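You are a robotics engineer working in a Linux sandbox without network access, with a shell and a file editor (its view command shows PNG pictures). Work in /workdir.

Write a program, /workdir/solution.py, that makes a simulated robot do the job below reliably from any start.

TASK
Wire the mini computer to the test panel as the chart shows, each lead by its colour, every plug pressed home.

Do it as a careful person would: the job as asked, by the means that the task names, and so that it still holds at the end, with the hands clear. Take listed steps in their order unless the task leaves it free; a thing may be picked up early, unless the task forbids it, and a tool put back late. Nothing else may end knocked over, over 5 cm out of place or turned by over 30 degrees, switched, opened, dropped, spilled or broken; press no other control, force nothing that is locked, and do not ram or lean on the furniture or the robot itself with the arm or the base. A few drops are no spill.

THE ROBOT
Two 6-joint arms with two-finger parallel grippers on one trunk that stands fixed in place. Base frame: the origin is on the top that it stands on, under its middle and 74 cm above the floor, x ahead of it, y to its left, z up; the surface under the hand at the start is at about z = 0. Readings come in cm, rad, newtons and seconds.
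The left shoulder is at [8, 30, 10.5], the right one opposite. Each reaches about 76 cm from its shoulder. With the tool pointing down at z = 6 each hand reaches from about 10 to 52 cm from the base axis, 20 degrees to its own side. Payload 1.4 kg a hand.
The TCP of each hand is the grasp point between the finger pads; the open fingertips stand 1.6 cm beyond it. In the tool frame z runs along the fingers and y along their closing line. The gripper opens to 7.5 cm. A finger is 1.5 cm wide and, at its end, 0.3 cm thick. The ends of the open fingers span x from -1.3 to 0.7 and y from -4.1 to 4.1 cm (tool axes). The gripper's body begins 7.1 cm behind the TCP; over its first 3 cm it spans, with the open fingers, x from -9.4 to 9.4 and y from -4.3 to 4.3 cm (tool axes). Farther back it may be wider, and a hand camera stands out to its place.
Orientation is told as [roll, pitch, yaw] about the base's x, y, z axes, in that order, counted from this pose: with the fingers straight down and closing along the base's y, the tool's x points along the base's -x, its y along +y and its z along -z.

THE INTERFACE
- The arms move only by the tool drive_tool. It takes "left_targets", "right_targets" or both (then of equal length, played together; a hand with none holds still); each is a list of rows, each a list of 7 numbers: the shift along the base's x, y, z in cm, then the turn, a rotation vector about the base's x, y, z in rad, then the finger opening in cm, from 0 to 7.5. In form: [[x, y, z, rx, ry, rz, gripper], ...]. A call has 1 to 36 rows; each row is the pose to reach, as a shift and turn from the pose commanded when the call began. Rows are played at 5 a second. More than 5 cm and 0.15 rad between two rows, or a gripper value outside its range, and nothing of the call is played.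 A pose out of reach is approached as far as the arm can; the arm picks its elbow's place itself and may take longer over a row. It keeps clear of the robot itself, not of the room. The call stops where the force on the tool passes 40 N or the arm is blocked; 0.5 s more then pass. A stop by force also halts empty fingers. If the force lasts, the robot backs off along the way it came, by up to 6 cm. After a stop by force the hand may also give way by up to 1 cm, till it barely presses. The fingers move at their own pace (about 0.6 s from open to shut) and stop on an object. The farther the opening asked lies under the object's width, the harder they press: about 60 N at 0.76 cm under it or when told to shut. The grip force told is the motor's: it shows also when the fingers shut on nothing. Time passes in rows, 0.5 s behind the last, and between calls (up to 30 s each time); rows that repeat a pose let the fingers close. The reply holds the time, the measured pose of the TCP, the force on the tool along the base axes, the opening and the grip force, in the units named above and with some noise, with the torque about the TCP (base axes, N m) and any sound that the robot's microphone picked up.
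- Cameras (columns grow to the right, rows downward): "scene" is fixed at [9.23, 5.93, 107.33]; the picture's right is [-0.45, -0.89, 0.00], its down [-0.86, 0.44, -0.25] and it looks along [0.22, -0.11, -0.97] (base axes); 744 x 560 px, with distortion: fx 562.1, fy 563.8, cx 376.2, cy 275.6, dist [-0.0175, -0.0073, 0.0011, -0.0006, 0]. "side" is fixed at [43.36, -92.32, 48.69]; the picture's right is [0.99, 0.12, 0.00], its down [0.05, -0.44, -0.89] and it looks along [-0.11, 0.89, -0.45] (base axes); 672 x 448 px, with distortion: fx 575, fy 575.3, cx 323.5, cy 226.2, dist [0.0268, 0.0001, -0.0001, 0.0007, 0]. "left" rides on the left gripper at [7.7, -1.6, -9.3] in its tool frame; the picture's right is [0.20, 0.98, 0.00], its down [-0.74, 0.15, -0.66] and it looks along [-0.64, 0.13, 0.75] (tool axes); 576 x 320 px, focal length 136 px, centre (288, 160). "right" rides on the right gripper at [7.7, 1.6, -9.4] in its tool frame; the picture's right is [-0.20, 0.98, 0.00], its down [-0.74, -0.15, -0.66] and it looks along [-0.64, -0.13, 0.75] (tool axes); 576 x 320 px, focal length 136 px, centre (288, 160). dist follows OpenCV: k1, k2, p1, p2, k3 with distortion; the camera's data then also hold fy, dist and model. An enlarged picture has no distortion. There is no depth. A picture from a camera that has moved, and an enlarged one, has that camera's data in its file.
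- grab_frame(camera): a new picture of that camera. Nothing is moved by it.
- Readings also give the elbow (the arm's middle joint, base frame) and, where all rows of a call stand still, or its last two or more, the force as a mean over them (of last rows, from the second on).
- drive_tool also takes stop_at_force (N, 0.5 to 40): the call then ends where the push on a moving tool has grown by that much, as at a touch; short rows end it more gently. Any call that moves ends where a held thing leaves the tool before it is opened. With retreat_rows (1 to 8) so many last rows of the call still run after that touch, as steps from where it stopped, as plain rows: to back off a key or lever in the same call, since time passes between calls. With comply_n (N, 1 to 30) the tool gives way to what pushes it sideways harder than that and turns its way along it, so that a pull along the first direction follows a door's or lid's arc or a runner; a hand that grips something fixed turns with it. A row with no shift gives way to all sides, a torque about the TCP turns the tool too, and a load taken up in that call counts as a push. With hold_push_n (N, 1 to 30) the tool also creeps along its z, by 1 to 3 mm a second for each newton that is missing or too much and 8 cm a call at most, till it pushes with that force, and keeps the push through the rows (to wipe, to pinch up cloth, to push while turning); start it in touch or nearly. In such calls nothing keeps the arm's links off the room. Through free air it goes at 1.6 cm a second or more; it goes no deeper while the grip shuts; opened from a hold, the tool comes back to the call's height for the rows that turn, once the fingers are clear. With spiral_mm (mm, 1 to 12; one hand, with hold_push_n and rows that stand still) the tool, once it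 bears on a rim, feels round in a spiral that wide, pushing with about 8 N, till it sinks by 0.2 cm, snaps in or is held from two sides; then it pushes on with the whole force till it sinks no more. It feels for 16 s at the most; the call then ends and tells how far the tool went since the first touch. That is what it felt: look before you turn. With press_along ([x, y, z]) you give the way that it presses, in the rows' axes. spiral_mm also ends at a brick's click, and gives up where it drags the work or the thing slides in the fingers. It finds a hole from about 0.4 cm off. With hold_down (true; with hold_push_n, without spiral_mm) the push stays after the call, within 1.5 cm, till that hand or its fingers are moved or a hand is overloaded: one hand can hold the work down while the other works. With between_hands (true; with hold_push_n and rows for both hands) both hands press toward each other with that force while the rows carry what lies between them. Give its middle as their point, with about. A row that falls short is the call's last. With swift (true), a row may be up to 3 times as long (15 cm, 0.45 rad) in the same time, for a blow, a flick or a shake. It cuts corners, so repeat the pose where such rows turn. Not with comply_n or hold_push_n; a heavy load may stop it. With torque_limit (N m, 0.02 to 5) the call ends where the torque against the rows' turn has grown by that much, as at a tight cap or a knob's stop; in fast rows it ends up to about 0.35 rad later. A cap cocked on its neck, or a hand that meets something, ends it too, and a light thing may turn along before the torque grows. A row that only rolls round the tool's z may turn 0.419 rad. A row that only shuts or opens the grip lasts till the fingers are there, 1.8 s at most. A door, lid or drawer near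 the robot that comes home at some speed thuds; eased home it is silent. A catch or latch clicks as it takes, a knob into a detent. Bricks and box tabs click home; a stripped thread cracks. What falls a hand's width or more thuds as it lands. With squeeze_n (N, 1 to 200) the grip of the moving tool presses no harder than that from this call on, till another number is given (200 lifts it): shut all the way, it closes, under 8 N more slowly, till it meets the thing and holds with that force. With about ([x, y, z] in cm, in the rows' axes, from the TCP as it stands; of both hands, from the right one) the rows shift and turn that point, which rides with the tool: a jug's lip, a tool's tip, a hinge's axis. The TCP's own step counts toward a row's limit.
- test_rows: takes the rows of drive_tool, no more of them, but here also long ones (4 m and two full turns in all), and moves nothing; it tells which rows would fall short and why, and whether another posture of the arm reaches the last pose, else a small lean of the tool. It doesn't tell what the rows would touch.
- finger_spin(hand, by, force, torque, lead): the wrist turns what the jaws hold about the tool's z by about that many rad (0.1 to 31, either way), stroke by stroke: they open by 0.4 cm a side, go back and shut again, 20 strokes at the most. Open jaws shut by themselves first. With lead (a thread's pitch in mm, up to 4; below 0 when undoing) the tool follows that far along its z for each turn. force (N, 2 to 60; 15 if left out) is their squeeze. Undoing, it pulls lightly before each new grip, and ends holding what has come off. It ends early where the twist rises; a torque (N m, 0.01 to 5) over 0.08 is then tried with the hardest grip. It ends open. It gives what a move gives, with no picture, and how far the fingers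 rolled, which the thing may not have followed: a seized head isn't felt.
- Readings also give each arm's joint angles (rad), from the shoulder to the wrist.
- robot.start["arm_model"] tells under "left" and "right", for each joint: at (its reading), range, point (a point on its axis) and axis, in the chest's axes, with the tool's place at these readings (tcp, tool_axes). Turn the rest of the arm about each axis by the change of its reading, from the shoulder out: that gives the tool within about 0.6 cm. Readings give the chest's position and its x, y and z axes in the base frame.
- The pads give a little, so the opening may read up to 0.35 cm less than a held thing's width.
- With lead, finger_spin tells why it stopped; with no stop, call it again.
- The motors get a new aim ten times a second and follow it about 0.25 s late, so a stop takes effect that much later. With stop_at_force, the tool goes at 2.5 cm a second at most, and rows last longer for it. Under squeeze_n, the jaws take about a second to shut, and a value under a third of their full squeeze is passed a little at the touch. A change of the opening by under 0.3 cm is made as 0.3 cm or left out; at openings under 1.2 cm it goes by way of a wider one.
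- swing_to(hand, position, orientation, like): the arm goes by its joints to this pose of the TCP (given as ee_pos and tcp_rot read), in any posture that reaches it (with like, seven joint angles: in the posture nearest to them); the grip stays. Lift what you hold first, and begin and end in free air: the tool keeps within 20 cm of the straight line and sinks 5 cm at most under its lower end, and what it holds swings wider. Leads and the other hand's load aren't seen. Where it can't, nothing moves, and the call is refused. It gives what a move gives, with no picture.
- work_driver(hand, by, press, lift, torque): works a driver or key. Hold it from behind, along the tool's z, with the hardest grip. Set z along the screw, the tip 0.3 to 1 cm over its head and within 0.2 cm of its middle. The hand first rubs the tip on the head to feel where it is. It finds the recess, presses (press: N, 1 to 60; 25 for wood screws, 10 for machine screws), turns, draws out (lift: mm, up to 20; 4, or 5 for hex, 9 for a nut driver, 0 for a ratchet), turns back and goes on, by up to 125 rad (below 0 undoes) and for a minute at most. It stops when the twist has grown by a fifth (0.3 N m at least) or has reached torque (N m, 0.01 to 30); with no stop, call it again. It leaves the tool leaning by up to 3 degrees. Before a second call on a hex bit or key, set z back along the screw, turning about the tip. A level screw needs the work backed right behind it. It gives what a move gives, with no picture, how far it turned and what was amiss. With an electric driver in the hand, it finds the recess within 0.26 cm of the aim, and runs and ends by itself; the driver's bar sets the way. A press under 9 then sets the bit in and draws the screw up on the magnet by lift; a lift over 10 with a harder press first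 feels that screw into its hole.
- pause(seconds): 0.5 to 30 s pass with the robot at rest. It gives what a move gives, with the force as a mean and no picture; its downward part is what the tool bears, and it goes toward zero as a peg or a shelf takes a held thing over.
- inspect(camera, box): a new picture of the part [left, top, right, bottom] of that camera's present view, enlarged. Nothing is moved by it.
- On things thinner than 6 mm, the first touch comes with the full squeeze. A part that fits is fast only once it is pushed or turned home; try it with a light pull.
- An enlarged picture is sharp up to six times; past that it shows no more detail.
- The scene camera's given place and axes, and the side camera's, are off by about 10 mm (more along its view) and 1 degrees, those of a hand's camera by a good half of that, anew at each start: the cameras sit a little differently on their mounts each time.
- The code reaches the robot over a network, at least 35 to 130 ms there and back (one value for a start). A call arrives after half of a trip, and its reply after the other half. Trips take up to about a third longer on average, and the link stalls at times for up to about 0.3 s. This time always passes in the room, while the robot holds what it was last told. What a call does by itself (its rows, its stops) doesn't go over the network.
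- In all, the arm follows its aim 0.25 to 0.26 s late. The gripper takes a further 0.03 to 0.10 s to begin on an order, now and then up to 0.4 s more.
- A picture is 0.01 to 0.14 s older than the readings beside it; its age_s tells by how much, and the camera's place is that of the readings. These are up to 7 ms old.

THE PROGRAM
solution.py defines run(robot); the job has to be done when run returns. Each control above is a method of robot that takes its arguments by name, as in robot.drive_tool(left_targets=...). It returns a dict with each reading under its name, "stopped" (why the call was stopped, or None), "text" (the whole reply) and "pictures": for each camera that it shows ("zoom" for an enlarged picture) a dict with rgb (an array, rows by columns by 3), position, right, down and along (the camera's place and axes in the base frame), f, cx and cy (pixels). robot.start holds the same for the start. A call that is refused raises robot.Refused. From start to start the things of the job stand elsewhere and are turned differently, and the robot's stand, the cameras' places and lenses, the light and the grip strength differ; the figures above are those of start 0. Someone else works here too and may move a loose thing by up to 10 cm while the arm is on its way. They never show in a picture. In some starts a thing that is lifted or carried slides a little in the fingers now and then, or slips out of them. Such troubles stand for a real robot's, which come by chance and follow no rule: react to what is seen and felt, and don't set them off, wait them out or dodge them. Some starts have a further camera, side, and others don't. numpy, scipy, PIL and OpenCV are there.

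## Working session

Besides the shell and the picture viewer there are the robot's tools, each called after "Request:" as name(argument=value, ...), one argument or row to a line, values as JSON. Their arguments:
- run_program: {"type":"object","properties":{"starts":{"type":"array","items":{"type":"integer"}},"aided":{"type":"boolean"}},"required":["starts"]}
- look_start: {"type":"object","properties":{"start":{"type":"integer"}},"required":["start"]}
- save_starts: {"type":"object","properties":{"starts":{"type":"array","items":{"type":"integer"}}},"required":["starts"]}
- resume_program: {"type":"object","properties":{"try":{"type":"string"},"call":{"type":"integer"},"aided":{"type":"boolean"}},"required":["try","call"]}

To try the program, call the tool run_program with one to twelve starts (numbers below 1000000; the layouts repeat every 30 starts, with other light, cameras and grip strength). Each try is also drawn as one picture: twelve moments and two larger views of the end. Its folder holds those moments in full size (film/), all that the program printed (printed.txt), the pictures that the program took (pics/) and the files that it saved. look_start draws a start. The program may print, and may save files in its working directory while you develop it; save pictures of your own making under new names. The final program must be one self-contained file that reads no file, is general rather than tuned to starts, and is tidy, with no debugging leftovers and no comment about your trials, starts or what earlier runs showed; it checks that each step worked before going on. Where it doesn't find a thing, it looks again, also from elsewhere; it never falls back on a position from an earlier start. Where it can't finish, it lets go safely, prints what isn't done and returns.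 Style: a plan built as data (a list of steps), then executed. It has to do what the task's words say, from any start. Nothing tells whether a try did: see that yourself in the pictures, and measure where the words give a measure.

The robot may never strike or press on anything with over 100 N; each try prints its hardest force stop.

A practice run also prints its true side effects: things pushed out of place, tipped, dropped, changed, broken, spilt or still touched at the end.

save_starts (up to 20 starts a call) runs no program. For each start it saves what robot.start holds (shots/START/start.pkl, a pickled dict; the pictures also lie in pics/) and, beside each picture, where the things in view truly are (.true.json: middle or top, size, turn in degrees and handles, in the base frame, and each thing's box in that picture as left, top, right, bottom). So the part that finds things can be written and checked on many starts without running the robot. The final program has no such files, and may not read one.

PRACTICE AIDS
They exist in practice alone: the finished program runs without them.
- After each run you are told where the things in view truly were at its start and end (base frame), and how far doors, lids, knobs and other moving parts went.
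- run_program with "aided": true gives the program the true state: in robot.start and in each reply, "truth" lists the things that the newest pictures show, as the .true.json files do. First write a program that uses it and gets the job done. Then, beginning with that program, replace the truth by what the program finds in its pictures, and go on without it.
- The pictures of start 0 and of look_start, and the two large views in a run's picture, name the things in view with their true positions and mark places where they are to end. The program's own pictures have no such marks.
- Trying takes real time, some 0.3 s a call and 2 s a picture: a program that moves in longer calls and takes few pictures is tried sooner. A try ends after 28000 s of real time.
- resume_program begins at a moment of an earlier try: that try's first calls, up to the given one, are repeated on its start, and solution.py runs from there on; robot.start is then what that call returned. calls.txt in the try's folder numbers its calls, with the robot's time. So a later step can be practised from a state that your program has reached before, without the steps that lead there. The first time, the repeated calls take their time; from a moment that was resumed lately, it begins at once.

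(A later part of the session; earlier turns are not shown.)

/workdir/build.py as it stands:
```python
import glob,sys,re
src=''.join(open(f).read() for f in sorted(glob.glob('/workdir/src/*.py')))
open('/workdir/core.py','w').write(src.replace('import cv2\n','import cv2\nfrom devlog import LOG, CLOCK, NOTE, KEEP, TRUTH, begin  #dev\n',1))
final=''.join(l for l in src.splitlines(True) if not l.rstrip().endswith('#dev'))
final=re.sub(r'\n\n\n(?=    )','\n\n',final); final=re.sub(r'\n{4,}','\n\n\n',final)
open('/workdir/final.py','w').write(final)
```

```bash
cd /workdir; python3 build.py; cat final.py | head -700
```

```text
"""Wires the mini computer to the test panel, guided by the two hand cameras.

Lengths are in cm and angles in rad; a pose is a 4 x 4 matrix. The arms' readings are too rough for a
socket, so a plug, its socket and the fingers are always measured against each other in one camera.
"""
import collections
import contextlib
import itertools

import cv2
import numpy as np
from scipy.spatial.transform import Rotation


# ---------------------------------------------------------------- geometry

def turn(vector):
    return Rotation.from_rotvec(vector).as_matrix()


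def frame(place=(0, 0, 0), axes=None):
    pose = np.eye(4)
    pose[:3, 3] = place
    if axes is not None:
        pose[:3, :3] = axes
    return pose


def inverse(pose):
    return frame(-pose[:3, :3].T @ pose[:3, 3], pose[:3, :3].T)


def apply(pose, points):
    return np.asarray(points) @ pose[:3, :3].T + pose[:3, 3]


def twist(six):
    return frame(six[:3], turn(six[3:6]))


def untwist(pose):
    return np.r_[pose[:3, 3], Rotation.from_matrix(pose[:3, :3]).as_rotvec()]


def difference(goal, pose):
    """Shift and turn, in the outer axes, that take pose to goal."""
    return np.r_[goal[:3, 3] - pose[:3, 3], Rotation.from_matrix(goal[:3, :3] @ pose[:3, :3].T).as_rotvec()]


def unit(vectors):
    return vectors / np.maximum(np.linalg.norm(vectors, axis=-1, keepdims=True), 1e-9)


def squared_up(columns):
    u, _, v = np.linalg.svd(np.array(columns, float).T)
    return u @ v


def level(place, yaw):
    return frame(place, turn([0, 0, yaw]))


def rolled(pose, angle):
    return pose @ frame(axes=turn([angle, 0, 0]))


def heading(pose):
    return np.arctan2(pose[1, 0], pose[0, 0])


def tool_axes(roll, pitch, yaw):
    return Rotation.from_euler('xyz', [roll, pitch, yaw]).as_matrix() @ np.diag([-1., 1, -1])


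def tool_angles(axes):
    return Rotation.from_matrix(axes @ np.diag([-1., 1, -1])).as_euler('xyz')


def camera_pose(picture):
    return frame(picture['position'], squared_up([picture['right'], picture['down'], picture['along']]))


def solve(residual, prior, rounds=6):
    """Robust least squares round zero; prior holds each unknown's expected size."""
    prior = np.asarray(prior, float)
    x = np.zeros(len(prior))
    for i in range(rounds):
        r = residual(x)
        slope = np.stack([(residual(x + step) - r) / 1e-4 for step in np.eye(len(x)) * 1e-4], 1)
        weight = 1 / (1 + (r / (6 if i < 2 else 2)) ** 2)
        normal = slope.T @ (slope * weight[:, None]) + np.diag(prior ** -2)
        x = x - np.linalg.solve(normal, slope.T @ (weight * r) + x / prior ** 2)
    return x, residual(x), np.linalg.inv(normal)


def peak(before, top, after):
    """Where a parabola through three neighbours has its top, from the middle one."""
    return np.clip(.5 * (before - after) / (before - 2 * top + after - 1e-9), -1, 1)


# ---------------------------------------------------------------- pictures and silhouettes

class View:
    """A picture, its camera's pose and the pixels that the fingers hide."""

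    def __init__(self, rgb, focal, centre, pose, mat=None):
        self.rgb = np.asarray(rgb, np.float32)
        self.focal, self.centre, self.pose, self.mat = focal, np.asarray(centre, float), pose, mat
        self.height, self.width = self.rgb.shape[:2]
        self.hidden = np.zeros((self.height, self.width), np.float32)
        self.matrix = np.array([[focal, 0, centre[0]], [0, focal, centre[1]], [0, 0, 1]])

    def project(self, points):
        return self.focal * points[..., :2] / np.maximum(points[..., 2:], .1) + self.centre

    def clear(self, pixels):
        within = ((pixels > 3) & (pixels < [self.width - 4, self.height - 4])).all(1)
        return within & (sample(self.hidden, pixels[None])[0] < .5)

    def read(self, image, points):
        """The values that an image like this view has at these points of the base frame."""
        pixels = self.project(apply(inverse(self.pose), points))
        return sample(image, pixels.reshape(-1, pixels.shape[-2], 2)).reshape(pixels.shape[:-1])

    def shades(self):
        """The logarithms of red, green and blue against the mat's, with the light's tint here taken out."""
        red, green, blue = np.log((cv2.GaussianBlur(self.rgb, (0, 0), .8) + 3) / self.mat).astype(np.float32).transpose(2, 0, 1)
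        tints = (red - blue)[::3, ::3][self.hidden[::3, ::3] < .5]
        tint = np.clip(np.percentile(np.r_[tints, 0], 30), -.1, .15) / 2
        return red - tint, green, blue + tint

    def bare(self):
        """Which pixels show the mat."""
        red, green, blue = self.shades()
        return np.float32((red - blue < .25) & (green - (red + blue) / 2 < .25) & (blue > -.8))

    def warp(self, homography, size):
        flags = cv2.INTER_LINEAR | cv2.WARP_INVERSE_MAP
        return (cv2.warpPerspective(self.rgb, homography, size, flags=flags, borderMode=cv2.BORDER_REPLICATE),
                cv2.warpPerspective(self.hidden, homography, size, flags=flags, borderValue=1))

    def overhead(self, low, high, z, cell):
        """The same sight as a camera at this place would have that looks straight down on x, y = low..high."""
        place = self.pose[:3, 3]
        axes = np.diag([1., -1, -1])
        size = np.ceil((np.array(high) - low) / cell).astype(int)
        top = View(np.zeros((size[1], size[0], 3)), (place[2] - z) / cell,
                   [(place[0] - low[0]) / cell, (high[1] - place[1]) / cell], frame(place, axes), self.mat)
        homography = self.matrix @ self.pose[:3, :3].T @ axes @ np.linalg.inv(top.matrix)
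        top.rgb, top.hidden = self.warp(homography, tuple(size))
        columns, rows = np.meshgrid(np.arange(size[0]), np.arange(size[1]))
        top.hidden[homography[2, 0] * columns + homography[2, 1] * rows + homography[2, 2] <= 0] = 1
        return top

    def hide(self, parts, margin):
        mask = np.zeros((self.height, self.width), np.uint8)
        for points in parts:
            cv2.fillConvexPoly(mask, np.round(hull(self, points)[1]).astype(np.int32), 1)
        self.hidden = np.maximum(self.hidden, cv2.dilate(mask, np.ones((2 * margin + 1,) * 2, np.uint8)))


def sample(image, pixels):
    pixels = np.asarray(pixels, np.float32)
    return cv2.remap(image, pixels[..., 0], pixels[..., 1], cv2.INTER_LINEAR, borderMode=cv2.BORDER_REPLICATE)


def hull(view, points):
    pixels = view.project(points)
    corners = cv2.convexHull(pixels.astype(np.float32), returnPoints=False, clockwise=False)[:, 0]
    return corners, pixels[corners]


def inside(polygon, pixels, margin):
    along = unit(np.roll(polygon, -1, 0) - polygon)
    offset = pixels[:, None] - polygon[None]
    return (offset[..., 0] * along[:, 1] - offset[..., 1] * along[:, 0]).max(1) < margin


def outline(view, parts, pose, step, covers=None):
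    """Visible points along the silhouette of convex parts: part, point on it, pixel, outward normal."""
    hulls = [hull(view, apply(pose, points)) for points in parts]
    found = []
    for i, (corners, polygon) in enumerate(hulls):
        edges = np.roll(polygon, -1, 0) - polygon
        lengths = np.linalg.norm(edges, axis=1)
        run = np.r_[0, np.cumsum(lengths)]
        stations = np.arange(min(step, run[-1]) / 2, min(run[-1], 6000), step)
        edge = np.searchsorted(run, stations, side='right') - 1
        share = (stations - run[edge]) / lengths[edge]
        pixels = polygon[edge] + edges[edge] * share[:, None]
        normals = unit(edges[edge]) @ np.array([[0, -1], [1, 0]])
        first, second = corners[edge], np.roll(corners, -1)[edge]
        depth = apply(pose, parts[i])[:, 2]
        share = (share * depth[first] / (share * depth[first] + (1 - share) * depth[second]))[:, None]
        points = parts[i][first] * (1 - share) + parts[i][second] * share
        seen = view.clear(pixels)
        for j, (_, other) in enumerate(hulls):
            if j != i and (covers is None or j in covers[i]):
                seen &= ~inside(other, pixels + normals * 2.1, .9)
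        found.append((np.full(seen.sum(), i), points[seen], pixels[seen], normals[seen]))
    return [np.concatenate(column) for column in zip(*found)]


def find_edges(view, like, pixels, normals, reach):
    """Moves each pixel along its normal to the edge where the likeness falls off; tells which found one."""
    if not len(pixels):
        return pixels, np.zeros(0, bool)
    steps = np.arange(-reach - 4, reach + 4.1, .5)
    beside = np.array([-1.5, 0, 1.5])[:, None] * (normals[:, ::-1] * [1, -1])[:, None, None]
    grid = (pixels[:, None, None] + steps[:, None, None] * normals[:, None, None] + beside).reshape(len(pixels), -1, 2)
    colour = sample(view.rgb, grid).reshape(len(pixels), -1, 3, 3).mean(2)
    colour /= 2 * np.sqrt(colour.mean((1, 2), keepdims=True) + 3)
    own = sample(like, grid).reshape(len(pixels), -1, 3).mean(2)
    slope = np.linalg.norm(colour[:, 10:-6] + colour[:, 9:-7] - colour[:, 6:-10] - colour[:, 7:-9], axis=2)
    fall = (own[:, :-16] + own[:, 2:-14] + own[:, 4:-12] - own[:, 16:] - own[:, 14:-2] - own[:, 12:-4]) / 3
    steps, i = steps[8:-8], np.arange(len(pixels))
    rough = (np.sqrt(slope) * np.clip(fall, 0, None) * np.exp(-.5 * (steps / reach) ** 2)).argmax(1)
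    j = (slope * (np.abs(np.arange(len(steps)) - rough[:, None]) <= 3)).argmax(1)
    found = (j > 0) & (j < len(steps) - 1) & (fall[i, j] > .2) & (slope[i, j] > .5)
    j = np.clip(j, 1, len(steps) - 2)
    offset = steps[j] + .5 * peak(slope[i, j - 1], slope[i, j], slope[i, j + 1])
    return pixels + normals * offset[:, None], found


def contrast(like, pixels, normals, span):
    if not len(pixels):
        return np.zeros(0)
    return (sample(like, (pixels - normals * span)[None]) - sample(like, (pixels + normals * span)[None]))[0]


# ---------------------------------------------------------------- the fingers

# Sections through a finger in tool axes: z, front x, back x, inner y, outer y.
FINGER = [(1.6, -.61, .6, -.01, .29), (-1.06, -2.94, .59, .07, .77), (-3.7, -5.29, .61, .26, 1.86),
          (-5.3, -8., .65, .25, 2.5)]
PALM = np.array([[x, y, z] for x in (-9.4, 1.) for y in (-6.5, 6.5) for z in (-5.2, -9.)])
HEEL = np.array([.6, 0, 1.6])


def finger_parts(gap):
    parts = []
    for side in (1, -1):
        sections = [np.array([[front, inner, z], [back, inner, z], [back, outer, z], [front, (inner + outer) / 2, z]])
                    for z, front, back, inner, outer in FINGER]
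        sections = [(points + [0, gap / 2, 0]) * [1, side, 1] for points in sections]
        parts += [np.r_[lower, upper] for lower, upper in zip(sections, sections[1:])]
    return parts


def mat_colour(view):
    pixels = cv2.GaussianBlur(view.rgb, (0, 0), .8)[::4, ::4].reshape(-1, 3) + 3
    blueness = (pixels[:, 2] - pixels[:, 0]) / pixels.sum(1)
    return np.median(pixels[blueness > np.percentile(blueness, 70)], 0)


def fit_fingers(shots, tool):
    """The tool's pose in its camera, from (view, finger gap) pairs over the mat, and the share of edges that agree."""
    likes = [np.clip(1.4 - 1.4 * cv2.GaussianBlur(view.rgb, (0, 0), .8)[..., 2] / view.mat[2], 0, 1)
             for view, _ in shots]

    def edges(pose, step):
        for (view, gap), like in zip(shots, likes):
            _, points, pixels, normals = outline(view, finger_parts(gap), pose, step)
            low = points[:, 2] > -3.6
            yield view, like, points[low], pixels[low], normals[low]

    rough = list(edges(tool, 12))
    offsets = [(x, y, z) for x in np.arange(-1.8, 1.9, .2) for y in np.arange(-1.8, 1.9, .2) for z in (-1.2, -.6, 0, .6, 1.2)]
    x = np.zeros(6)
    x[:3] = max(offsets, key=lambda offset: sum(
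        contrast(like, view.project(apply(tool, points) + offset), normals, view.focal / 80).mean()
        for view, like, points, _, normals in rough))
    for reach in (16, 10, 6, 4, 3, 2, 2):
        sights, total = [], 0
        for view, like, points, pixels, normals in edges(twist(x) @ tool, 6):
            seen, found = find_edges(view, like, pixels, normals, max(2, reach * view.focal / 800))
            sights.append((view, points[found], seen[found], normals[found]))
            total += len(found)
        x, misfit, _ = solve(lambda x: np.concatenate([
            ((view.project(apply(twist(x) @ tool, points)) - seen) * normals).sum(1)
            for view, points, seen, normals in sights]), [.6, .6, .6, .004, .004, .004])
    return twist(x) @ tool, (np.abs(misfit) < 1).sum() / max(total, 1)


# ---------------------------------------------------------------- the plugs

BODY_LENGTH, BOOT_LENGTH, CORD = 3.1, 1.1, .54
MIDDLE = np.array([-BODY_LENGTH / 2, 0, 0])


def disc(x, radius):
    angles = np.arange(32) * np.pi / 16
    return np.c_[np.full(32, x), radius * np.cos(angles), radius * np.sin(angles)]


class Plug:
    """A plug's shape. Its frame lies in the front of the body, x towards the tip and z up."""

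    def __init__(self, colour, width, height, tip):
        self.colour, self.width, self.height, self.tip_length = colour, width, height, tip[0]
        self.glossy = colour == 'black'         # its sides mirror the mat, so its outline tells little of its distance
        self.underside = frame([-1.95, 0, -height / 2])     # the spot under it where it is pinched
        self.on_side = Plug(colour, height, width, (tip[0], tip[2], tip[1])) if width > height else None
        signs = np.array([[i, j, k] for i in (-1, 1) for j in (-1, 1) for k in (-1, 1)], float)
        corner = unit(np.array([c for c in np.ndindex(5, 5, 5) if max(c) == 4 and sum(c) % 2 == 0], float))
        rounded = np.array([BODY_LENGTH, width, height]) / 2 + min(.25, .18 * width) * (corner - 1)
        body = (rounded * signs[:, None]).reshape(-1, 3)
        metal = np.r_[disc(0, tip[1] / 2), disc(tip[0], tip[1] / 2)] if width == height else (signs + [1, 0, 0]) * tip / 2
        rear = -BODY_LENGTH - BOOT_LENGTH
        self.parts = [body - [BODY_LENGTH / 2, 0, 0], metal, np.r_[disc(-BODY_LENGTH, .42), disc(rear, CORD / 2)],
                      np.r_[disc(rear, CORD / 2), disc(rear - 1.5, CORD / 2)]]

    def likeness(self, view):
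        """How much each pixel looks like this lead."""
        red, green, blue = view.shades()
        grey = np.clip(np.minimum.reduce([(red - blue - .06) / .26, (1 - red + blue) / .25,
                                          (.25 - green + (red + blue) / 2) / .15]), 0, 1)
        if self.colour == 'white':
            pale = grey * np.clip((red + .75) / .3, 0, 1)
            wide = np.clip((cv2.blur(pale, (int(.45 * view.focal),) * 2) - .3) / .25, 0, 1)
            own = pale * np.maximum((red - .15 * wide) / .45, .75 * (1 - wide))
        else:
            own = {'black': np.minimum(grey, (-blue - .35) / .4),
                   'red': (red - green - .3) / .8,
                   'green': np.minimum((green - (red + blue) / 2 - .1) / .5, (green - red + .25) / .35),
                   'yellow': np.minimum(((red + green) / 2 - blue - .6) / .8, (1 - red + green) / .3)}[self.colour]
< truncated lines 327-455 >
            if askew > max(share + .15, .45 if self.glossy else .6):
                share, pose = askew, tilted
        if share < .4 and self.glossy:
            share, pose = settle(guess, free)
        return max(score * min(1, share / .7), share - .35), pose

    def overhung(self, view, spot):
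        """How clearly another cord runs over the plug at a spot, and so nearly along it that the fingers would catch it."""
        foreign = np.where(view.hidden < .5, (1 - view.bare()) * (self.likeness(view) < .4), np.float32(.5))
        strip = np.array([[x, y, 0] for y in (0, -.6, .6) for x in np.linspace(-2.5, 2.5, 11)])
        options = [spot @ level([0, 0, z], yaw) @ frame([0, y, 0])
                   for z in (1.5, 2.2, 2.9) for yaw in np.arange(-7, 8) * .15 for y in np.arange(-.8, .9, .2)]
        values = view.read(foreign, np.array([apply(option, strip) for option in options]))
        return (values[:, :11].mean(1) - values[:, 11:].mean(1)).max()

    def trace(self, top, pose):
        """Spots on the mat under this plug's cord, a centimetre apart from the boot on, each heading for the plug."""
        own = cv2.GaussianBlur(np.where(top.hidden < .5, self.likeness(top), np.float32(.1)), (0, 0), 1.5)
        spot = level([*apply(pose, [-BODY_LENGTH - BOOT_LENGTH, 0, 0])[:2], 0], heading(pose))
        ahead, bends, spots, lost = np.arange(.5, 2.1, .25)[:, None] * [-1, 0, 0], np.arange(-6, 7) * .08, [], 0
        while len(spots) < 32 and lost < 4:
            options = [spot @ level([0, 0, 0], bend) for bend in bends]
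            scores = top.read(own, np.array([apply(option, ahead + [0, 0, CORD / 2]) for option in options])).mean(1)
            spot = options[np.argmax(scores - .2 * bends ** 2)] @ frame([-1, 0, 0])
            spots.append(spot)
            lost = lost + 1 if scores.max() < .15 else 0
        return spots[:len(spots) - lost]

    def lies_over(self, other, top, pose):
        """Whether this lead lies across the cord of the other plug, which has this pose in an overhead picture."""
        steps = [[x, 0, CORD / 2] for x in np.arange(0, 1, .2)]
        points = np.reshape([apply(spot, steps) for spot in [pose] + other.trace(top, pose)[:16]], (-1, 3))
        return (top.read(self.likeness(top) - other.likeness(top) - top.hidden, points) > .5).any()

    def refind_cord(self, view, spot, reach):
        """From a close view: how sure it is that the cord runs past within reach of the spot, and the spot under it."""
        own = np.where(view.hidden < .5, self.likeness(view), np.float32(.3))
        strip = np.array([[x, y, CORD / 2] for y in (-.15, 0, .15, -.5, .5) for x in np.linspace(-1.3, 1.3, 9)])
        options = [spot @ level([0, y, 0], yaw) for y in np.arange(-reach, reach, .04) for yaw in np.arange(-6, 7) * .07]
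        points = np.array([apply(option, strip) for option in options])
        values, on_mat = view.read(own, points), view.read(view.bare(), points[:, 27:]).mean(1)
        scores = (values[:, :27].mean(1) - .5 * values[:, 27:].mean(1)) * np.minimum(3 * on_mat, 1)
        best = options[scores.argmax()]
        return scores.max(), best

    def room(self, top):
        """For each pixel of an overhead picture, how far it is to anything on the mat but this lead."""
        square = np.ones((3, 3), np.uint8)
        own = cv2.dilate(cv2.erode(self.likeness(top), square), square, iterations=3)
        busy = cv2.morphologyEx(np.uint8((top.bare() < .5) & (own < .4) & (top.hidden < .5)), cv2.MORPH_OPEN, square)
        return cv2.distanceTransform(1 - busy, cv2.DIST_L2, 3) * np.float32(top.pose[2, 3] / top.focal)


PLUGS = {plug.colour: plug for plug in (
    Plug('black', 1.15, 1.15, (.92, .55, .55)),
    Plug('green', 1.95, 1.1, (.9, 1.4, .45)),
    Plug('red', 1.6, 1., (1.1, 1.2, .45)),
    Plug('white', 1.6, 1., (1.1, 1.2, .45)),
    Plug('yellow', 1.45, 1.2, (1.2, 1.16, .8)))}


# ---------------------------------------------------------------- the two devices

# Left edge, right edge and advance of a capital, in 1/1409 of its height.
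PLAIN = dict(A=(4, 1362, 1366), C=(104, 1381, 1479), D=(168, 1381, 1479), E=(168, 1278, 1366), H=(168, 1312, 1479),
             I=(189, 380, 569), K=(168, 1343, 1366), L=(168, 1071, 1139), N=(168, 1312, 1479), O=(97, 1495, 1593),
             P=(168, 1258, 1366), R=(168, 1384, 1479), S=(93, 1272, 1366), T=(46, 1204, 1251), U=(158, 1321, 1479),
             Y=(45, 1321, 1366))
BOLD = dict(A=(51, 1425, 1479), B=(137, 1386, 1479), D=(137, 1393, 1479), E=(137, 1286, 1366), I=(137, 432, 569),
            L=(137, 1188, 1251), N=(137, 1341, 1479), O=(84, 1507, 1593), P=(137, 1296, 1366), R=(137, 1437, 1479),
            S=(59, 1286, 1366), U=(123, 1353, 1479), V=(14, 1352, 1366), W=(2, 1931, 1933))
KERNING = {'LY': -152, ' A': -76, 'T ': -37, 'P ': -37}
SOCKET_PITCH, FACE_TOP, CELL = 4., 3.3, .02


def typeset(word, bold):
    """Each letter of a centred word with its left and right edge, in letter heights."""
    x, letters = 0, []
    for i, letter in enumerate(word):
        left, right, advance = (BOLD if bold else PLAIN).get(letter, (0, 0, 569))
        if letter != ' ':
            letters.append((letter, np.array([x + left, x + right]) / 1409))
        x += advance + KERNING.get(word[i:i + 2], 0)
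    middle = (letters[0][1][0] + letters[-1][1][1]) / 2
    return [(letter, edges - middle) for letter, edges in letters]


def glyph(letter, bold):
    image = np.zeros((200, 200), np.uint8)
    cv2.putText(image, letter, (30, 150), cv2.FONT_HERSHEY_SIMPLEX, 4, 255, 19 if bold else 12)
    x, y, width, height = cv2.boundingRect(image)
    return cv2.GaussianBlur(np.pad(image[y:y + height, x:x + width] / np.float32(255), 8), (0, 0), 1)


class Face:
    """A device's front with its labelled sockets. Its frame lies amid the sockets, x inwards and z up."""

    def __init__(self, dark, side_of_bench, half_width, bottom, label_rise, sockets):
        self.side_of_bench = side_of_bench
        self.dark, self.half_width, self.bottom, self.sockets = dark, half_width, bottom, sockets
        self.sign = 1 if dark else -1
        self.places = {name: ((len(sockets) - 1) / 2 - i) * SOCKET_PITCH for i, name in enumerate(sockets)}
        self.corner = np.array([0, half_width + 1, FACE_TOP + .6])
        size = int((2 * half_width + 2) / CELL), int((FACE_TOP + bottom + 1.2) / CELL)
        self.ink, self.letters = np.zeros(size[::-1], np.float32), []
        for name, (tall, right, down, _, _) in sockets.items():
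            for letter, edges in typeset(name, dark):
                shape = glyph(letter, dark)
                x0, x1 = (self.corner[1] - self.places[name] + right + edges * tall) / CELL
                y0, y1 = (self.corner[2] - label_rise + down + np.array([-.5, .5]) * tall) / CELL
                sx, sy = (x1 - x0) / (shape.shape[1] - 16), (y1 - y0) / (shape.shape[0] - 16)
                self.ink += cv2.warpAffine(shape, np.array([[sx, 0, x0 - 7.5 * sx], [0, sy, y0 - 7.5 * sy]]), size)
                margin = .3 * tall / CELL
                self.letters.append((int(x0 - margin), int(y0 - .7 * margin), int(x1 + margin), int(y1 + .7 * margin)))

    def socket(self, name):
        return frame([0, self.places[name], 0])

    def point(self, column, row):
        return self.corner - np.array([0, column, row]) * CELL

    def flatten(self, view, pose, shrink, pad):
        """The face as seen squarely, and its hidden pixels."""
        cell = CELL * shrink
        homography = view.matrix @ np.c_[-pose[:3, 1:3] * cell, apply(pose, self.corner + [0, pad * cell, pad * cell])]
        return view.warp(homography, (self.ink.shape[1] // shrink + 2 * pad, self.ink.shape[0] // shrink + 2 * pad))

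    def search(self, view, guess):
        """A rough pose in the camera, from the whole row of labels and sockets, and its score."""
        shrink, pad = 5, 110

        def band(image):
            return cv2.GaussianBlur(image, (0, 0), 1) - cv2.GaussianBlur(image, (0, 0), 4)

        pattern = cv2.GaussianBlur(self.ink * self.sign, (0, 0), 3)
        for name, (*_, width, height) in self.sockets.items():
            x, y = (self.corner[1] - self.places[name]) / CELL, self.corner[2] / CELL
            across, up, down = (width / 2 - .1) / CELL, (height / 2 - .1) / CELL, height / 4 / CELL
            pattern[int(y - up):int(y + down), int(x - across):int(x + across)] = -.15 if self.dark else -1
        pattern = band(cv2.GaussianBlur(pattern, (0, 0), 3)[::shrink, ::shrink])[9:-16, 14:-14]
        sight = unit(guess[:3, :3].T @ guess[:3, 3]) * [1, 0, 1]

        def score(x):
            pose = guess @ twist(np.r_[sight * x[0], x[2], 0, x[1]])
            grey = np.log(self.flatten(view, pose, shrink, pad)[0].mean(2) + 40)
            scores = cv2.matchTemplate(np.clip(band(grey), -.3, .3), pattern, cv2.TM_CCOEFF_NORMED)
            _, value, _, (i, j) = cv2.minMaxLoc(scores)
            return value, pose @ frame(np.array([0, pad + 14 - i, pad + 9 - j]) * CELL * shrink)

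        best = max((np.array([far, yaw, roll]) for far in np.arange(-7, 7.1, 1.) for yaw in (-.2, -.1, 0, .1, .2)
                    for roll in (-.06, 0, .06)), key=lambda x: score(x)[0])
        for size in (1, 1, .5, .5, .25):
            for step in np.diag([.5, .05, .03]) * size:
                best = max((best, best - step, best + step), key=lambda x: score(x)[0])
        return score(best)

    def read_letters(self, view, pose, reach):
        """The middles of the letters that are found, on the face and in the picture."""
        pad = int(reach / CELL) + 1
        image, hidden = self.flatten(view, pose, 1, pad)
        grey = cv2.GaussianBlur(image.mean(2), (0, 0), 1.5) * self.sign
        ink = cv2.GaussianBlur(self.ink, (0, 0), 2.3)
        points, seen = [], []
        for x0, y0, x1, y1 in self.letters:
            if hidden[y0 + pad:y1 + pad, x0 + pad:x1 + pad].max() > .5:
                continue
            scores = cv2.matchTemplate(grey[y0:y1 + 2 * pad, x0:x1 + 2 * pad], ink[y0:y1, x0:x1], cv2.TM_CCOEFF_NORMED)
            _, value, _, (i, j) = cv2.minMaxLoc(scores)
            if value > .68 and min(i, j) > 0 and max(i, j) < 2 * pad:
                column, row = (x0 + x1) / 2, (y0 + y1) / 2
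                points.append(self.point(column, row))
                seen.append(self.point(column + i - pad + peak(*scores[j, i - 1:i + 2]),
                                       row + j - pad + peak(*scores[j - 1:j + 2, i])))
        return np.reshape(points, (-1, 3)), view.project(apply(pose, np.reshape(seen, (-1, 3))))

    def read_edges(self, view, pose, reach):
        """Points on the sockets' frames and the case's lower edge: on the face, in the picture, and their normals."""
        bright, unred = (0, .5, .5), (-1, 0, 0)
        rim, foot = (bright, unred) if self.dark else (unred, bright)
        marks = [((.1, y, -self.bottom), (0, 0, -1), foot) for y in np.arange(2 - self.half_width, self.half_width - 1.9, .6)]
        for name, (*_, width, height) in self.sockets.items():
            for along in (-.3, 0, .3):
                for side in (-1, 1):
                    marks.append(((0, self.places[name] + side * width / 2, along * height), (0, side, 0), rim))
                    if side > 0 or not self.dark:
                        marks.append(((0, self.places[name] + along * width, side * height / 2), (0, 0, side), rim))
        points, normals, tints = (np.array(column, float) for column in zip(*marks))
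        along, steps, i = np.cross(normals, [1, 0, 0]), np.arange(-reach - .04, reach + .041, .01), np.arange(len(points))
        grid = view.project(apply(pose, points[:, None, None] + steps[:, None, None] * normals[:, None, None]
                                  + np.linspace(-.1, .1, 7)[:, None] * along[:, None, None]))
        colour = sample(view.rgb, grid.reshape(len(points), -1, 2)).reshape(len(points), -1, 7, 3).mean(2)
        profile = (colour * tints[:, None]).sum(2)
        slope = profile[:, :-4] - profile[:, 4:]
        j = slope[:, 2:-2].argmax(1) + 2
        found = (j > 2) & (j < slope.shape[1] - 3) & (slope[i, j] > 3) & view.clear(grid[:, len(steps) // 2, 3])
        edge = points + (steps[j + 2] + .01 * peak(slope[i, j - 1], slope[i, j], slope[i, j + 1]))[:, None] * normals
        seen = view.project(apply(pose, edge))
        way = unit(view.project(apply(pose, edge + .1 * along)) - seen)
        return points[found], seen[found], (way[:, ::-1] * [1, -1])[found]

    def fit(self, view, guess):
        """The face's pose in the camera and the number of letters that agree with it."""
        pose, count = guess, 0
        for reach in (.35, .15, .1):
            letters, seen = self.read_letters(view, pose, reach)
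            if len(letters) < 4:
                return guess, 0
            points, edges, normals = (column[:0 if reach > .2 else None] for column in self.read_edges(view, pose, .8 * reach))
            scale = view.focal / np.mean(apply(pose, letters)[:, 2])

            def residual(x):
                moved = guess @ twist(x)
                return np.r_[(view.project(apply(moved, letters)) - seen).ravel() / .012,
                             ((view.project(apply(moved, points)) - edges) * normals).sum(1) / .02] / scale

            x, misfit, _ = solve(residual, [1.5, 1.5, 1.5, .1, .03, .1])
            pose = guess @ twist(x)
            count = (np.abs(misfit[:seen.size]).reshape(-1, 2).max(1) < 3.5).sum()
        return pose, count

    def refit(self, view, guess):
        """As fit, from a guess that may be out by a centimetre."""
        shrink, pad = 3, 25
        pattern = cv2.GaussianBlur(self.ink * self.sign, (0, 0), 3)[::shrink, ::shrink]
        pattern = pattern - cv2.GaussianBlur(pattern, (0, 0), 5)
        sight = unit(guess[:3, :3].T @ (guess[:3, 3] + guess[:3, 1] * inverse(guess)[1, 3]))
        best = (-np.inf, guess)
        for far in np.arange(-1.5, 1.6, .5):
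            pose = guess @ frame(sight * far)
            image, hidden = self.flatten(view, pose, shrink, pad)
            grey = cv2.GaussianBlur(np.log(image.mean(2) + 40), (0, 0), .8)
            shown = cv2.dilate(hidden, np.ones((9, 9), np.uint8)) < .5
            grey = np.clip(grey - cv2.GaussianBlur(grey, (0, 0), 5), -.3, .3) * shown
            _, value, _, (i, j) = cv2.minMaxLoc(cv2.matchTemplate(grey, pattern[:-1, :-1], cv2.TM_CCORR))
            if value > best[0]:
                best = value, pose @ frame(np.array([0, pad - i, pad - j]) * CELL * shrink)
        return self.fit(view, best[1])


# For each socket: its label's height, offset to the right and downwards, and its frame's width and height.
COMPUTER = Face(True, 16, 10.6, 2.16, 1.879, {
    'POWER': (.587, .004, -.003, 1.028, 1.), 'VIDEO': (.715, -.026, -.005, 1.887, .9),
    'USB A': (.723, .006, .001, 1.689, .9), 'USB B': (.71, -.002, -.001, 1.689, .9),
    'LAN': (.906, -.011, .009, 1.647, 1.26)})
PANEL = Face(False, -29, 12.6, 2.13, 1.92, {
```

```bash
cd /workdir; sed -n 322,460p final.py
```

```text
        else:
            own = {'black': np.minimum(grey, (-blue - .35) / .4),
                   'red': (red - green - .3) / .8,
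                   'green': np.minimum((green - (red + blue) / 2 - .1) / .5, (green - red + .25) / .35),
                   'yellow': np.minimum(((red + green) / 2 - blue - .6) / .8, (1 - red + green) / .3)}[self.colour]
        return np.clip(own, 0, 1)

    def outline(self, view, pose, step):
        behind = inverse(pose)[0, 3] < 0
        columns = outline(view, self.parts, pose, step, [[2, 3] if behind else [1, 2], [0], [0, 3], []])
        return [column[columns[0] < 3] for column in columns]

    def fit(self, view, guess, prior, reaches):
        """The plug's pose in the camera, from its edges, and the share of the body's outline that agrees."""
        red, _, blue = view.shades()
        own, off_mat = self.likeness(view), np.clip((red - blue) / .35, 0, 1)
        if self.glossy:
            own = (own + np.clip((-blue - .3) / .7, 0, 1)) / 2
        middle = frame(MIDDLE)
        pose, share = guess, 0.
        for reach in reaches:
            part, points, pixels, normals = self.outline(view, pose, 3)
            seen, found = pixels.copy(), np.zeros(len(pixels), bool)
            for like, chosen in ((own, part != 1), (off_mat, part == 1)):
                seen[chosen], found[chosen] = find_edges(view, like, pixels[chosen], normals[chosen], reach)
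            if found.sum() < 10:
                return guess, 0.

            def moved(x):
                return guess @ middle @ twist(x) @ inverse(middle)

            x, misfit, _ = solve(lambda x: ((view.project(apply(moved(x), points[found])) - seen[found])
                                            * normals[found]).sum(1) / .7, prior)
            pose = moved(x)
            share = ((np.abs(misfit) < 1.2) & (part[found] != 1)).sum() / max((part != 1).sum(), 1)
        return pose, share

    def match(self, top, own, place, yaws, heights, reach=2.2):
        """The best match in an overhead view, of a plug lying near this place: score and pose."""
        cell = (top.pose[2, 3] - self.height / 2) / top.focal
        half = int(6.5 / cell)
        spot = np.round(top.project(apply(inverse(top.pose), [*place, self.height / 2]))).astype(int)
        blank = View(np.zeros((2 * half + 1, 2 * half + 1, 3)), top.focal, top.centre - spot + half, top.pose)
        slack = int(reach / cell)
        size = (2 * (half + slack) + 1,) * 2
        signed = np.pad((2 * own - 1) * (top.hidden < .5), 1).astype(np.float32)
        window = cv2.getRectSubPix(signed, size, tuple(spot + 1.))
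        best = (-1., None)
        for z in heights:
            scale = (top.pose[2, 3] - z) / (top.pose[2, 3] - self.height / 2)
            centre = top.pose[:3, 3] + scale * (np.array([*place, self.height / 2]) - top.pose[:3, 3])
            for yaw in yaws:
                pose = level(centre, yaw) @ frame(-MIDDLE)
                masks = np.zeros((4, *blank.hidden.shape), np.uint8)
                for mask, points in zip(masks, self.parts):
                    corners = hull(blank, apply(inverse(top.pose) @ pose, points))[1]
                    corners -= .5 * unit(corners - corners.mean(0))
                    cv2.fillConvexPoly(mask, np.round(corners * 8).astype(np.int32), 1, shift=3)
                solid = masks[0] | masks[2]
                away = cv2.distanceTransform(1 - solid, cv2.DIST_L2, 3) * cell
                free = cv2.distanceTransform(1 - (masks[1] | masks[3]), cv2.DIST_L2, 3) * cell
                rim = (away > 0) & (away < .5) & (free > .15)
                tail = masks[3] > solid
                kernel = .45 * solid / solid.sum() + .05 * tail / max(tail.sum(), 1) - .5 * rim / rim.sum()
                _, score, _, at = cv2.minMaxLoc(cv2.matchTemplate(window, kernel.astype(np.float32), cv2.TM_CCORR))
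                if score > best[0]:
                    shift = (np.array(at) - slack) * [1, -1] * cell * scale
                    best = score, frame([*shift, 0]) @ pose
        return best

    def either_way(self, examine):
        """How sure the better finding is, of the plug lying flat or on its side, and its pose as if it lay flat."""
        sure, pose = examine(self)
        if sure < .75 and self.on_side:
            other, turned = examine(self.on_side)
            if .9 * other > sure:
                return .9 * other, turned @ frame([0, 0, (self.height - self.width) / 2])
        return sure, pose

    def search(self, view, top):
        """Plugs of this colour in a view and its overhead picture: how sure each is, and its pose."""
        cell = (top.pose[2, 3] - self.height / 2) / top.focal
        own = self.likeness(top) * (top.hidden < .5)
        blobs = cv2.GaussianBlur(own, (0, 0), .45 / cell) - cv2.GaussianBlur(own, (0, 0), 1.6 / cell)
        mat, ring = np.maximum(top.bare(), .3 * top.hidden), disc(0, 3.2)[:, ::-1]

        def examine(shape):
            score, pose = shape.match(top, own, place, np.arange(24) * np.pi / 12, [shape.height / 2])
            if score < .45:
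                return 0., pose
            score, pose = shape.match(top, own, place, heading(pose) + np.array([-.12, 0, .12]), [shape.height / 2])
            share = shape.fit(view, inverse(view.pose) @ pose, [1, 1, 1, .03, .03, .1], (4, 3, 2))[1]
            return score * min(1, share / .85), pose

        for _ in range(8):
            _, strength, _, pixel = cv2.minMaxLoc(blobs)
            if strength < .2:
                return
            cv2.circle(blobs, pixel, int(3 / cell), 0, -1)
            place = top.pose[:2, 3] + (pixel - top.centre) * [cell, -cell]
            if top.read(mat, ring + [*place, 0]).mean() > .25:
                yield self.either_way(examine)

    def lowest(self, pose):
        return apply(pose, np.concatenate(self.parts[:2]))[:, 2].min()

    def tilted(self, view, pose, roll, pitch):
        """The pose of a plug that is seen at the same place and rests on the same ground, but rolled and nose down."""
        turned = pose @ frame(MIDDLE, turn([0, pitch, 0]) @ turn([roll, 0, 0])) @ frame(-MIDDLE)
        sight = view.pose[:3, 3] - apply(pose, MIDDLE)
        return frame(sight * (self.lowest(pose) - self.lowest(turned)) / sight[2]) @ turned

    def refind(self, view, spot, reach):
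        """From a close view: how sure it is that the plug lies within reach of the spot, and its pose."""
        guess, yaws = spot @ inverse(self.underside), heading(spot) + np.arange(-3, 4) * .1
        middle, eye = apply(guess, MIDDLE), view.pose[:3, 3]
        place = (middle + (middle - eye) * (middle[2] - self.height / 2) / (eye[2] - middle[2]))[:2]
        top = view.overhead(place - 7 - reach, place + 7 + reach, self.height / 2, .08)

        def settle(guess, loose):
            pose, share = self.fit(view, inverse(view.pose) @ guess, [1, 1, *loose, .1], (8, 6, 4, 3, 2, 2))
            return share, view.pose @ pose

        share, free, firm = 0., [1, .05, .05], [.005, .003, .003]
        if not self.glossy:
            score, guess = self.match(top, self.likeness(top), place, yaws, self.height / 2 + np.arange(-.4, .9, .4), reach)
            share, pose = settle(guess, free)
        if share < .76:             # a poorer fit is no guide to height and tilt
            ground = self.lowest(spot @ inverse(self.underside))
            score, guess = self.match(top, self.likeness(top), place, yaws, [ground + self.height / 2], reach)
            share, pose = settle(guess, firm)
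        if share < .6:              # its cord may hold it up askew
            askew, tilted = max((settle(self.tilted(view, guess, roll, pitch), firm if self.glossy else [.3, .1, .05])
                                 for roll in (0, .4, -.4, .75, -.75) for pitch in (0, .15, .3, .45)), key=lambda fit: fit[0])
            if askew > max(share + .15, .45 if self.glossy else .6):
                share, pose = askew, tilted
        if share < .4 and self.glossy:
            share, pose = settle(guess, free)
        return max(score * min(1, share / .7), share - .35), pose
```

```bash
cd /workdir; sed -n 698,930p final.py
```

```text
    'USB A': (.723, .006, .001, 1.689, .9), 'USB B': (.71, -.002, -.001, 1.689, .9),
    'LAN': (.906, -.011, .009, 1.647, 1.26)})
PANEL = Face(False, -29, 12.6, 2.13, 1.92, {
    'SUPPLY': (.572, -.015, .015, .99, 1.), 'SCREEN': (.531, -.028, .005, 1.856, .905),
    'KEYS': (.838, .024, -.003, 1.66, .91), 'DISK': (.882, .002, -.008, 1.66, .91),
    'TEST NET': (.461, -.008, -.003, 1.61, 1.26), 'SHOP NET': (.433, -.012, -.005, 1.61, 1.26)})


# ---------------------------------------------------------------- the arms

JOINTS = [0, 1, 3, 4, 5, 6]
STIFFNESS = np.array([80, 80, 80, 10.5, 10.5, 10.5])       # N m / rad
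FRICTION = np.array([9, 20, -20, 16, 14, 13]) * 1e-3      # how far a joint may stick; the signs set the dither's shape
WRIST_ROOM = 15.                                          # nearer to the shoulder's axis, the wrist meets the arm
SHAKE = np.linspace(3, 1.2, 10) * (-1) ** np.arange(10)


class Setback(Exception):
    """A step that didn't work out."""


class Chain:
    """An arm's kinematics."""

    def __init__(self, start, name):
        model, chest = start['arm_model'][name], np.array(start['chest position'])
        self.home = np.array(model['at'])[JOINTS]
        self.low, self.high = np.array(model['range'])[JOINTS].T
        self.points = np.array(model['point'])[JOINTS] + chest
        self.axes = unit(np.array(model['axis'])[JOINTS])
        self.crosses = [np.cross(np.eye(3), axis) for axis in self.axes]
        self.tool = frame(model['tcp'] + chest, squared_up(model['tool_axes']))

    def forward(self, joints):
        """The tool's pose and its Jacobian."""
        link, points, axes = np.eye(4), [], []
        for point, axis, cross, angle in zip(self.points, self.axes, self.crosses, joints - self.home):
            points.append(apply(link, point))
            axes.append(link[:3, :3] @ axis)
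            spin = np.eye(3) + np.sin(angle) * cross + (1 - np.cos(angle)) * cross @ cross
            link = link @ frame(point - spin @ point, spin)
        pose = link @ self.tool
        return pose, np.vstack([np.cross(axes, pose[:3, 3] - points).T, np.transpose(axes)])

    def backward(self, goal, joints, slack=0.):
        """The joint angles nearest to the goal, within their ranges widened by slack, and what is missed."""
        weights = np.array([1, 1, 1, 20, 20, 20.])
        for _ in range(25):
            pose, jacobian = self.forward(joints)
            error = difference(goal, pose) * weights
            jacobian = jacobian * weights[:, None]
            step = np.linalg.solve(jacobian.T @ jacobian + .05 * np.eye(6), jacobian.T @ error)
            before = joints
            joints = np.clip(joints + step * .4 / max(.4, np.abs(step).max()), self.low - slack, self.high + slack)
            if np.abs(joints - before).max() < 1e-4:
                break
        return joints, np.linalg.norm(error)

    def posture(self, goal):
        """The joint angles for this pose with the elbow up, and what is missed."""
        wrist = apply(goal, [0, 0, -16.5]) - self.points[0]
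        return self.backward(goal, np.array([np.arctan2(wrist[1], wrist[0]) * self.axes[0, 2], .44, 1.33, 1.2, 1.56, 0]))

    def cramped(self, goal, margin):
        return np.linalg.norm((apply(goal, [0, 0, -12]) - self.points[0])[:2]) < WRIST_ROOM + 15 * margin

    def reaches(self, goal, margin):
        if self.cramped(goal, margin):
            return False
        joints, missed = self.posture(goal)
        return missed < .05 and np.minimum(joints - self.low, self.high - joints).min() > margin

    def rows(self, start, waypoints, step=4.8):
        """Joint angles that lead from start through the waypoints, in steps that are short enough for a row."""
        path = [start]
        for end in np.clip(waypoints, self.low + .01, self.high - .01):
            for count in itertools.count(1):
                piece = np.linspace(path[-1], end, count + 1)
                poses = [self.forward(joints)[0] for joints in piece]
                moves = np.reshape([difference(b, a) for a, b in zip(poses, poses[1:])], (-1, 2, 3))
                if (np.linalg.norm(moves, axis=2) < [step, .04 + .0225 * step]).all():
                    break
            path += list(piece[1:])
        return path[1:]


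class Arm:
    """One arm with its gripper and camera."""

    def __init__(self, robot, name):
        self.robot, self.name, self.side = robot, name, 1 if name == 'left' else -1
        self.chain = Chain(robot.start, name)
        self.take(robot.start)
        self.aim = self.pose            # the pose last commanded
        self.adrift = False             # a call ended early, so the aim is known only roughly
        self.trim = np.zeros(6)         # what the joints sag by
        self.popped = False             # a plug was heard to come out, and it isn't known yet which
        self.opening, self.mat, self.heard, self.trouble = 7.5, None, '', None
        picture = robot.start['pictures'][name]
        self.in_camera = self.as_read = inverse(camera_pose(picture)) @ self.pose
        self.focal, self.size = picture['f'], np.array(np.shape(picture['rgb'])[1::-1])

    def take(self, reply):
        self.reply = reply
        self.pose = frame(reply[self.name + '_ee_pos'], tool_axes(*reply[self.name + '_tcp_rot']))
        self.joints = self.chain.backward(self.pose, np.array(reply[self.name + '_joint angles'])[JOINTS], .2)[0]
        self.gap = reply[self.name + '_finger_gap']

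    def aimed_joints(self):
        return self.chain.backward(self.aim, self.joints, 1.)[0]

    def targets(self, path):
        rows = [[*map(float, difference(self.chain.forward(joints)[0], self.aim)), float(self.opening)] for joints in path]
        return {self.name + '_targets': rows}

    def play(self, waypoints, step=4.8):
        """Goes through a list of joint angles, a row or more to each; tells whether it got to the end."""
        path = self.chain.rows(self.aimed_joints(), waypoints, step)
        for first in range(0, len(path), 36):
            piece = path[first:first + 36]
            self.take(self.robot.drive_tool(**self.targets(piece)))
            self.aim = self.chain.forward(piece[-1])[0]
            sounds = str(self.reply.get('heard') or '')
            self.heard += sounds
            self.trouble = self.reply['stopped'] or ('out of reach' in self.reply['text'] and 'the pose is out of reach')
            if self.trouble:
                self.aim, self.adrift = self.pose, 'now the measured one' not in self.trouble
            if 'pop' in sounds:
                self.popped = True
                raise Setback('a plug came out of its socket')
            if self.trouble:
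                if 'something outside' in self.trouble:
                    raise Setback(self.trouble)
                return False
        return True

    def go(self, *goals, step=3.5):
        """Goes through the poses, to within a centimetre or so."""
        whole = self.play([self.chain.posture(goal)[0] for goal in goals + goals[-1:]], step)
        if not whole and (self.reply['stopped'] or self.distance(goals[-1]) > 1.5):
            raise Setback(self.trouble)
        if self.adrift and self.aim[2, 3] > 6.5:
            self.take(self.robot.swing_to(hand=self.name, position=self.aim[:3, 3].tolist(),
                                          orientation=tool_angles(self.aim[:3, :3]).tolist(),
                                          like=np.insert(self.aimed_joints(), 2, 0).tolist()))
            self.adrift = bool(self.reply['stopped'])
        self.expect(self.aim)

    def distance(self, goal):
        return np.linalg.norm(difference(goal, self.pose)[:3])

    def expect(self, goal):
        if self.distance(goal) > 2.4:
            raise Setback('something holds the hand up')

    def ease(self, goal, learn=.7):
        """Goes to a pose close by, shakes the joints out of their friction there and learns how far the arm sags."""
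        end = self.chain.posture(goal)[0] + self.trim
        if self.play(self.chain.rows(self.aimed_joints(), [end], 1.)[:-1] + [end + FRICTION * size for size in SHAKE] + [end]):
            self.expect(goal)
            self.trim = np.clip(self.trim + learn * (end - self.trim - self.joints), -.04, .04)
        elif self.gap < .1 or (not self.reply['stopped'] and self.distance(goal) > 1.2):
            raise Setback(self.trouble)

    def press(self, force, point, rows, shake=0.):
        """Builds up a force on a line through this point without moving the tool, then lets it off."""
        start, jacobian = self.joints + self.trim, self.chain.forward(self.joints)[1]
        bend = jacobian.T @ np.r_[force, np.cross(point - self.pose[:3, 3], force)] / 100 / STIFFNESS
        ramp = [start + bend * min(1, (k + 1) / (rows - 3)) + FRICTION * shake * (-1) ** k for k in range(rows)]
        with contextlib.suppress(Setback):
            self.play([start, *ramp, start])
        self.play([self.joints + self.trim])

    def grip(self, opening):
        self.opening = opening
        self.play([self.aimed_joints()] * 4)

    def admits(self, *goals):
        """Whether the arm goes through these poses, and can shake at the last, without meeting the robot itself."""
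        path = [self.chain.posture(goal)[0] for goal in goals]
        path = self.chain.rows(self.aimed_joints(), path)[::-4][:30][::-1] + [path[-1] + FRICTION * size for size in (3.5, -3.5)]
        path = np.clip(path, self.chain.low + .01, self.chain.high - .01)
        text = self.robot.test_rows(**self.targets(path))['text']
        return 'fall short' not in text

    def look(self, target, zoom, hidden=None):
        """A picture round this point of the base frame; what the gripper, or the given parts, cover is marked."""
        point, half = apply(self.in_camera @ inverse(self.pose), target), self.size / 2 / zoom
        middle = np.clip(self.focal * point[:2] / max(point[2], .1) + self.size / 2, half, self.size - half)
        reply = self.robot.inspect(camera=self.name, box=[int(round(edge)) for edge in (*(middle - half), *(middle + half))])
        picture = reply['pictures']['zoom']
        self.pose = camera_pose(picture) @ self.as_read
        view = View(picture['rgb'], picture['f'], [picture['cx'] - .5, picture['cy'] - .5],
                    self.pose @ inverse(self.in_camera), self.mat)
        view.hide([apply(self.in_camera, points) for points in (finger_parts(self.gap) + [PALM] if hidden is None else hidden)], 3)
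        return view


# ---------------------------------------------------------------- one hand's skills

LEAN = .46              # the fingers lean forward by this much, so that they clear the case when the plug is home
GRIP_SLACK = 1.3        # the fingers open at least this much wider than what they are to take
SOCKET_HEIGHT = 4.55
WALL, PARTS = 33, -18   # how far it is from the computer's middle to the wall, and from the panel's to the spare parts
# Where a held plug is measured, with the mat behind it: its tip's depth in the socket, and how far it points down.
STANDS = [(-10.5, .36), (-9.5, .44), (-8.5, .5), (-7.5, .56)]
# Where the hand looks for plugs: x, the shift outwards, z, pitch and the turn outwards.
LOOKOUTS = [(33, 0, 13, 0, 0), (20, -1, 12, .15, .3), (19, -14, 12, .15, .4), (27, -10, 13, .1, 0), (28, 5, 13, .1, 0),
            (36, 6, 13, 0, 0), (36, -7, 13, 0, 0), (30, -20, 13, 0, 0)]
# The way that a cord takes from its socket: backwards, and towards the middle of the bench.
CORD_RUN = np.array([[-3, 0], [-5, 0], [-7, 0], [-9, .2], [-11, .7], [-13.5, 2], [-15.5, 4], [-17, 7], [-17.5, 10]])
LEAD_SPAN = 57          # a plug may be taken this far from the socket that holds the lead's other end
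# Where the tip is aimed, to the left and above the socket's middle, at one try after another.
AIMS = [(0, 0), (0, 0), (0, .2), (0, -.2), (0, 0), (0, .2), (.2, 0), (-.2, 0)]


def raised(pose, height):
    return frame([0, 0, height]) @ pose


def above(tool, height):
    """The pose drawn back upwards, in the plane between the fingers."""
    across = tool[:3, 1]
    return frame(height * unit(np.array([0, 0, 1]) - across * across[2])) @ tool


def pinch(width, lean=LEAN, skew=0., roll=0.):
    """The tool's pose over a spot on the mat, where it holds something of this width that lies along x."""
    tool = frame([-.26, 0, .6 * abs(np.sin(lean))], tool_axes(0, -lean, 0)) @ frame([0, 0, -FINGER[0][0]])
    return level([0, 0, abs(np.sin(roll)) * width / 2], skew) @ frame(axes=turn([roll, 0, 0])) @ tool


def opening_for(width, grasp):
```

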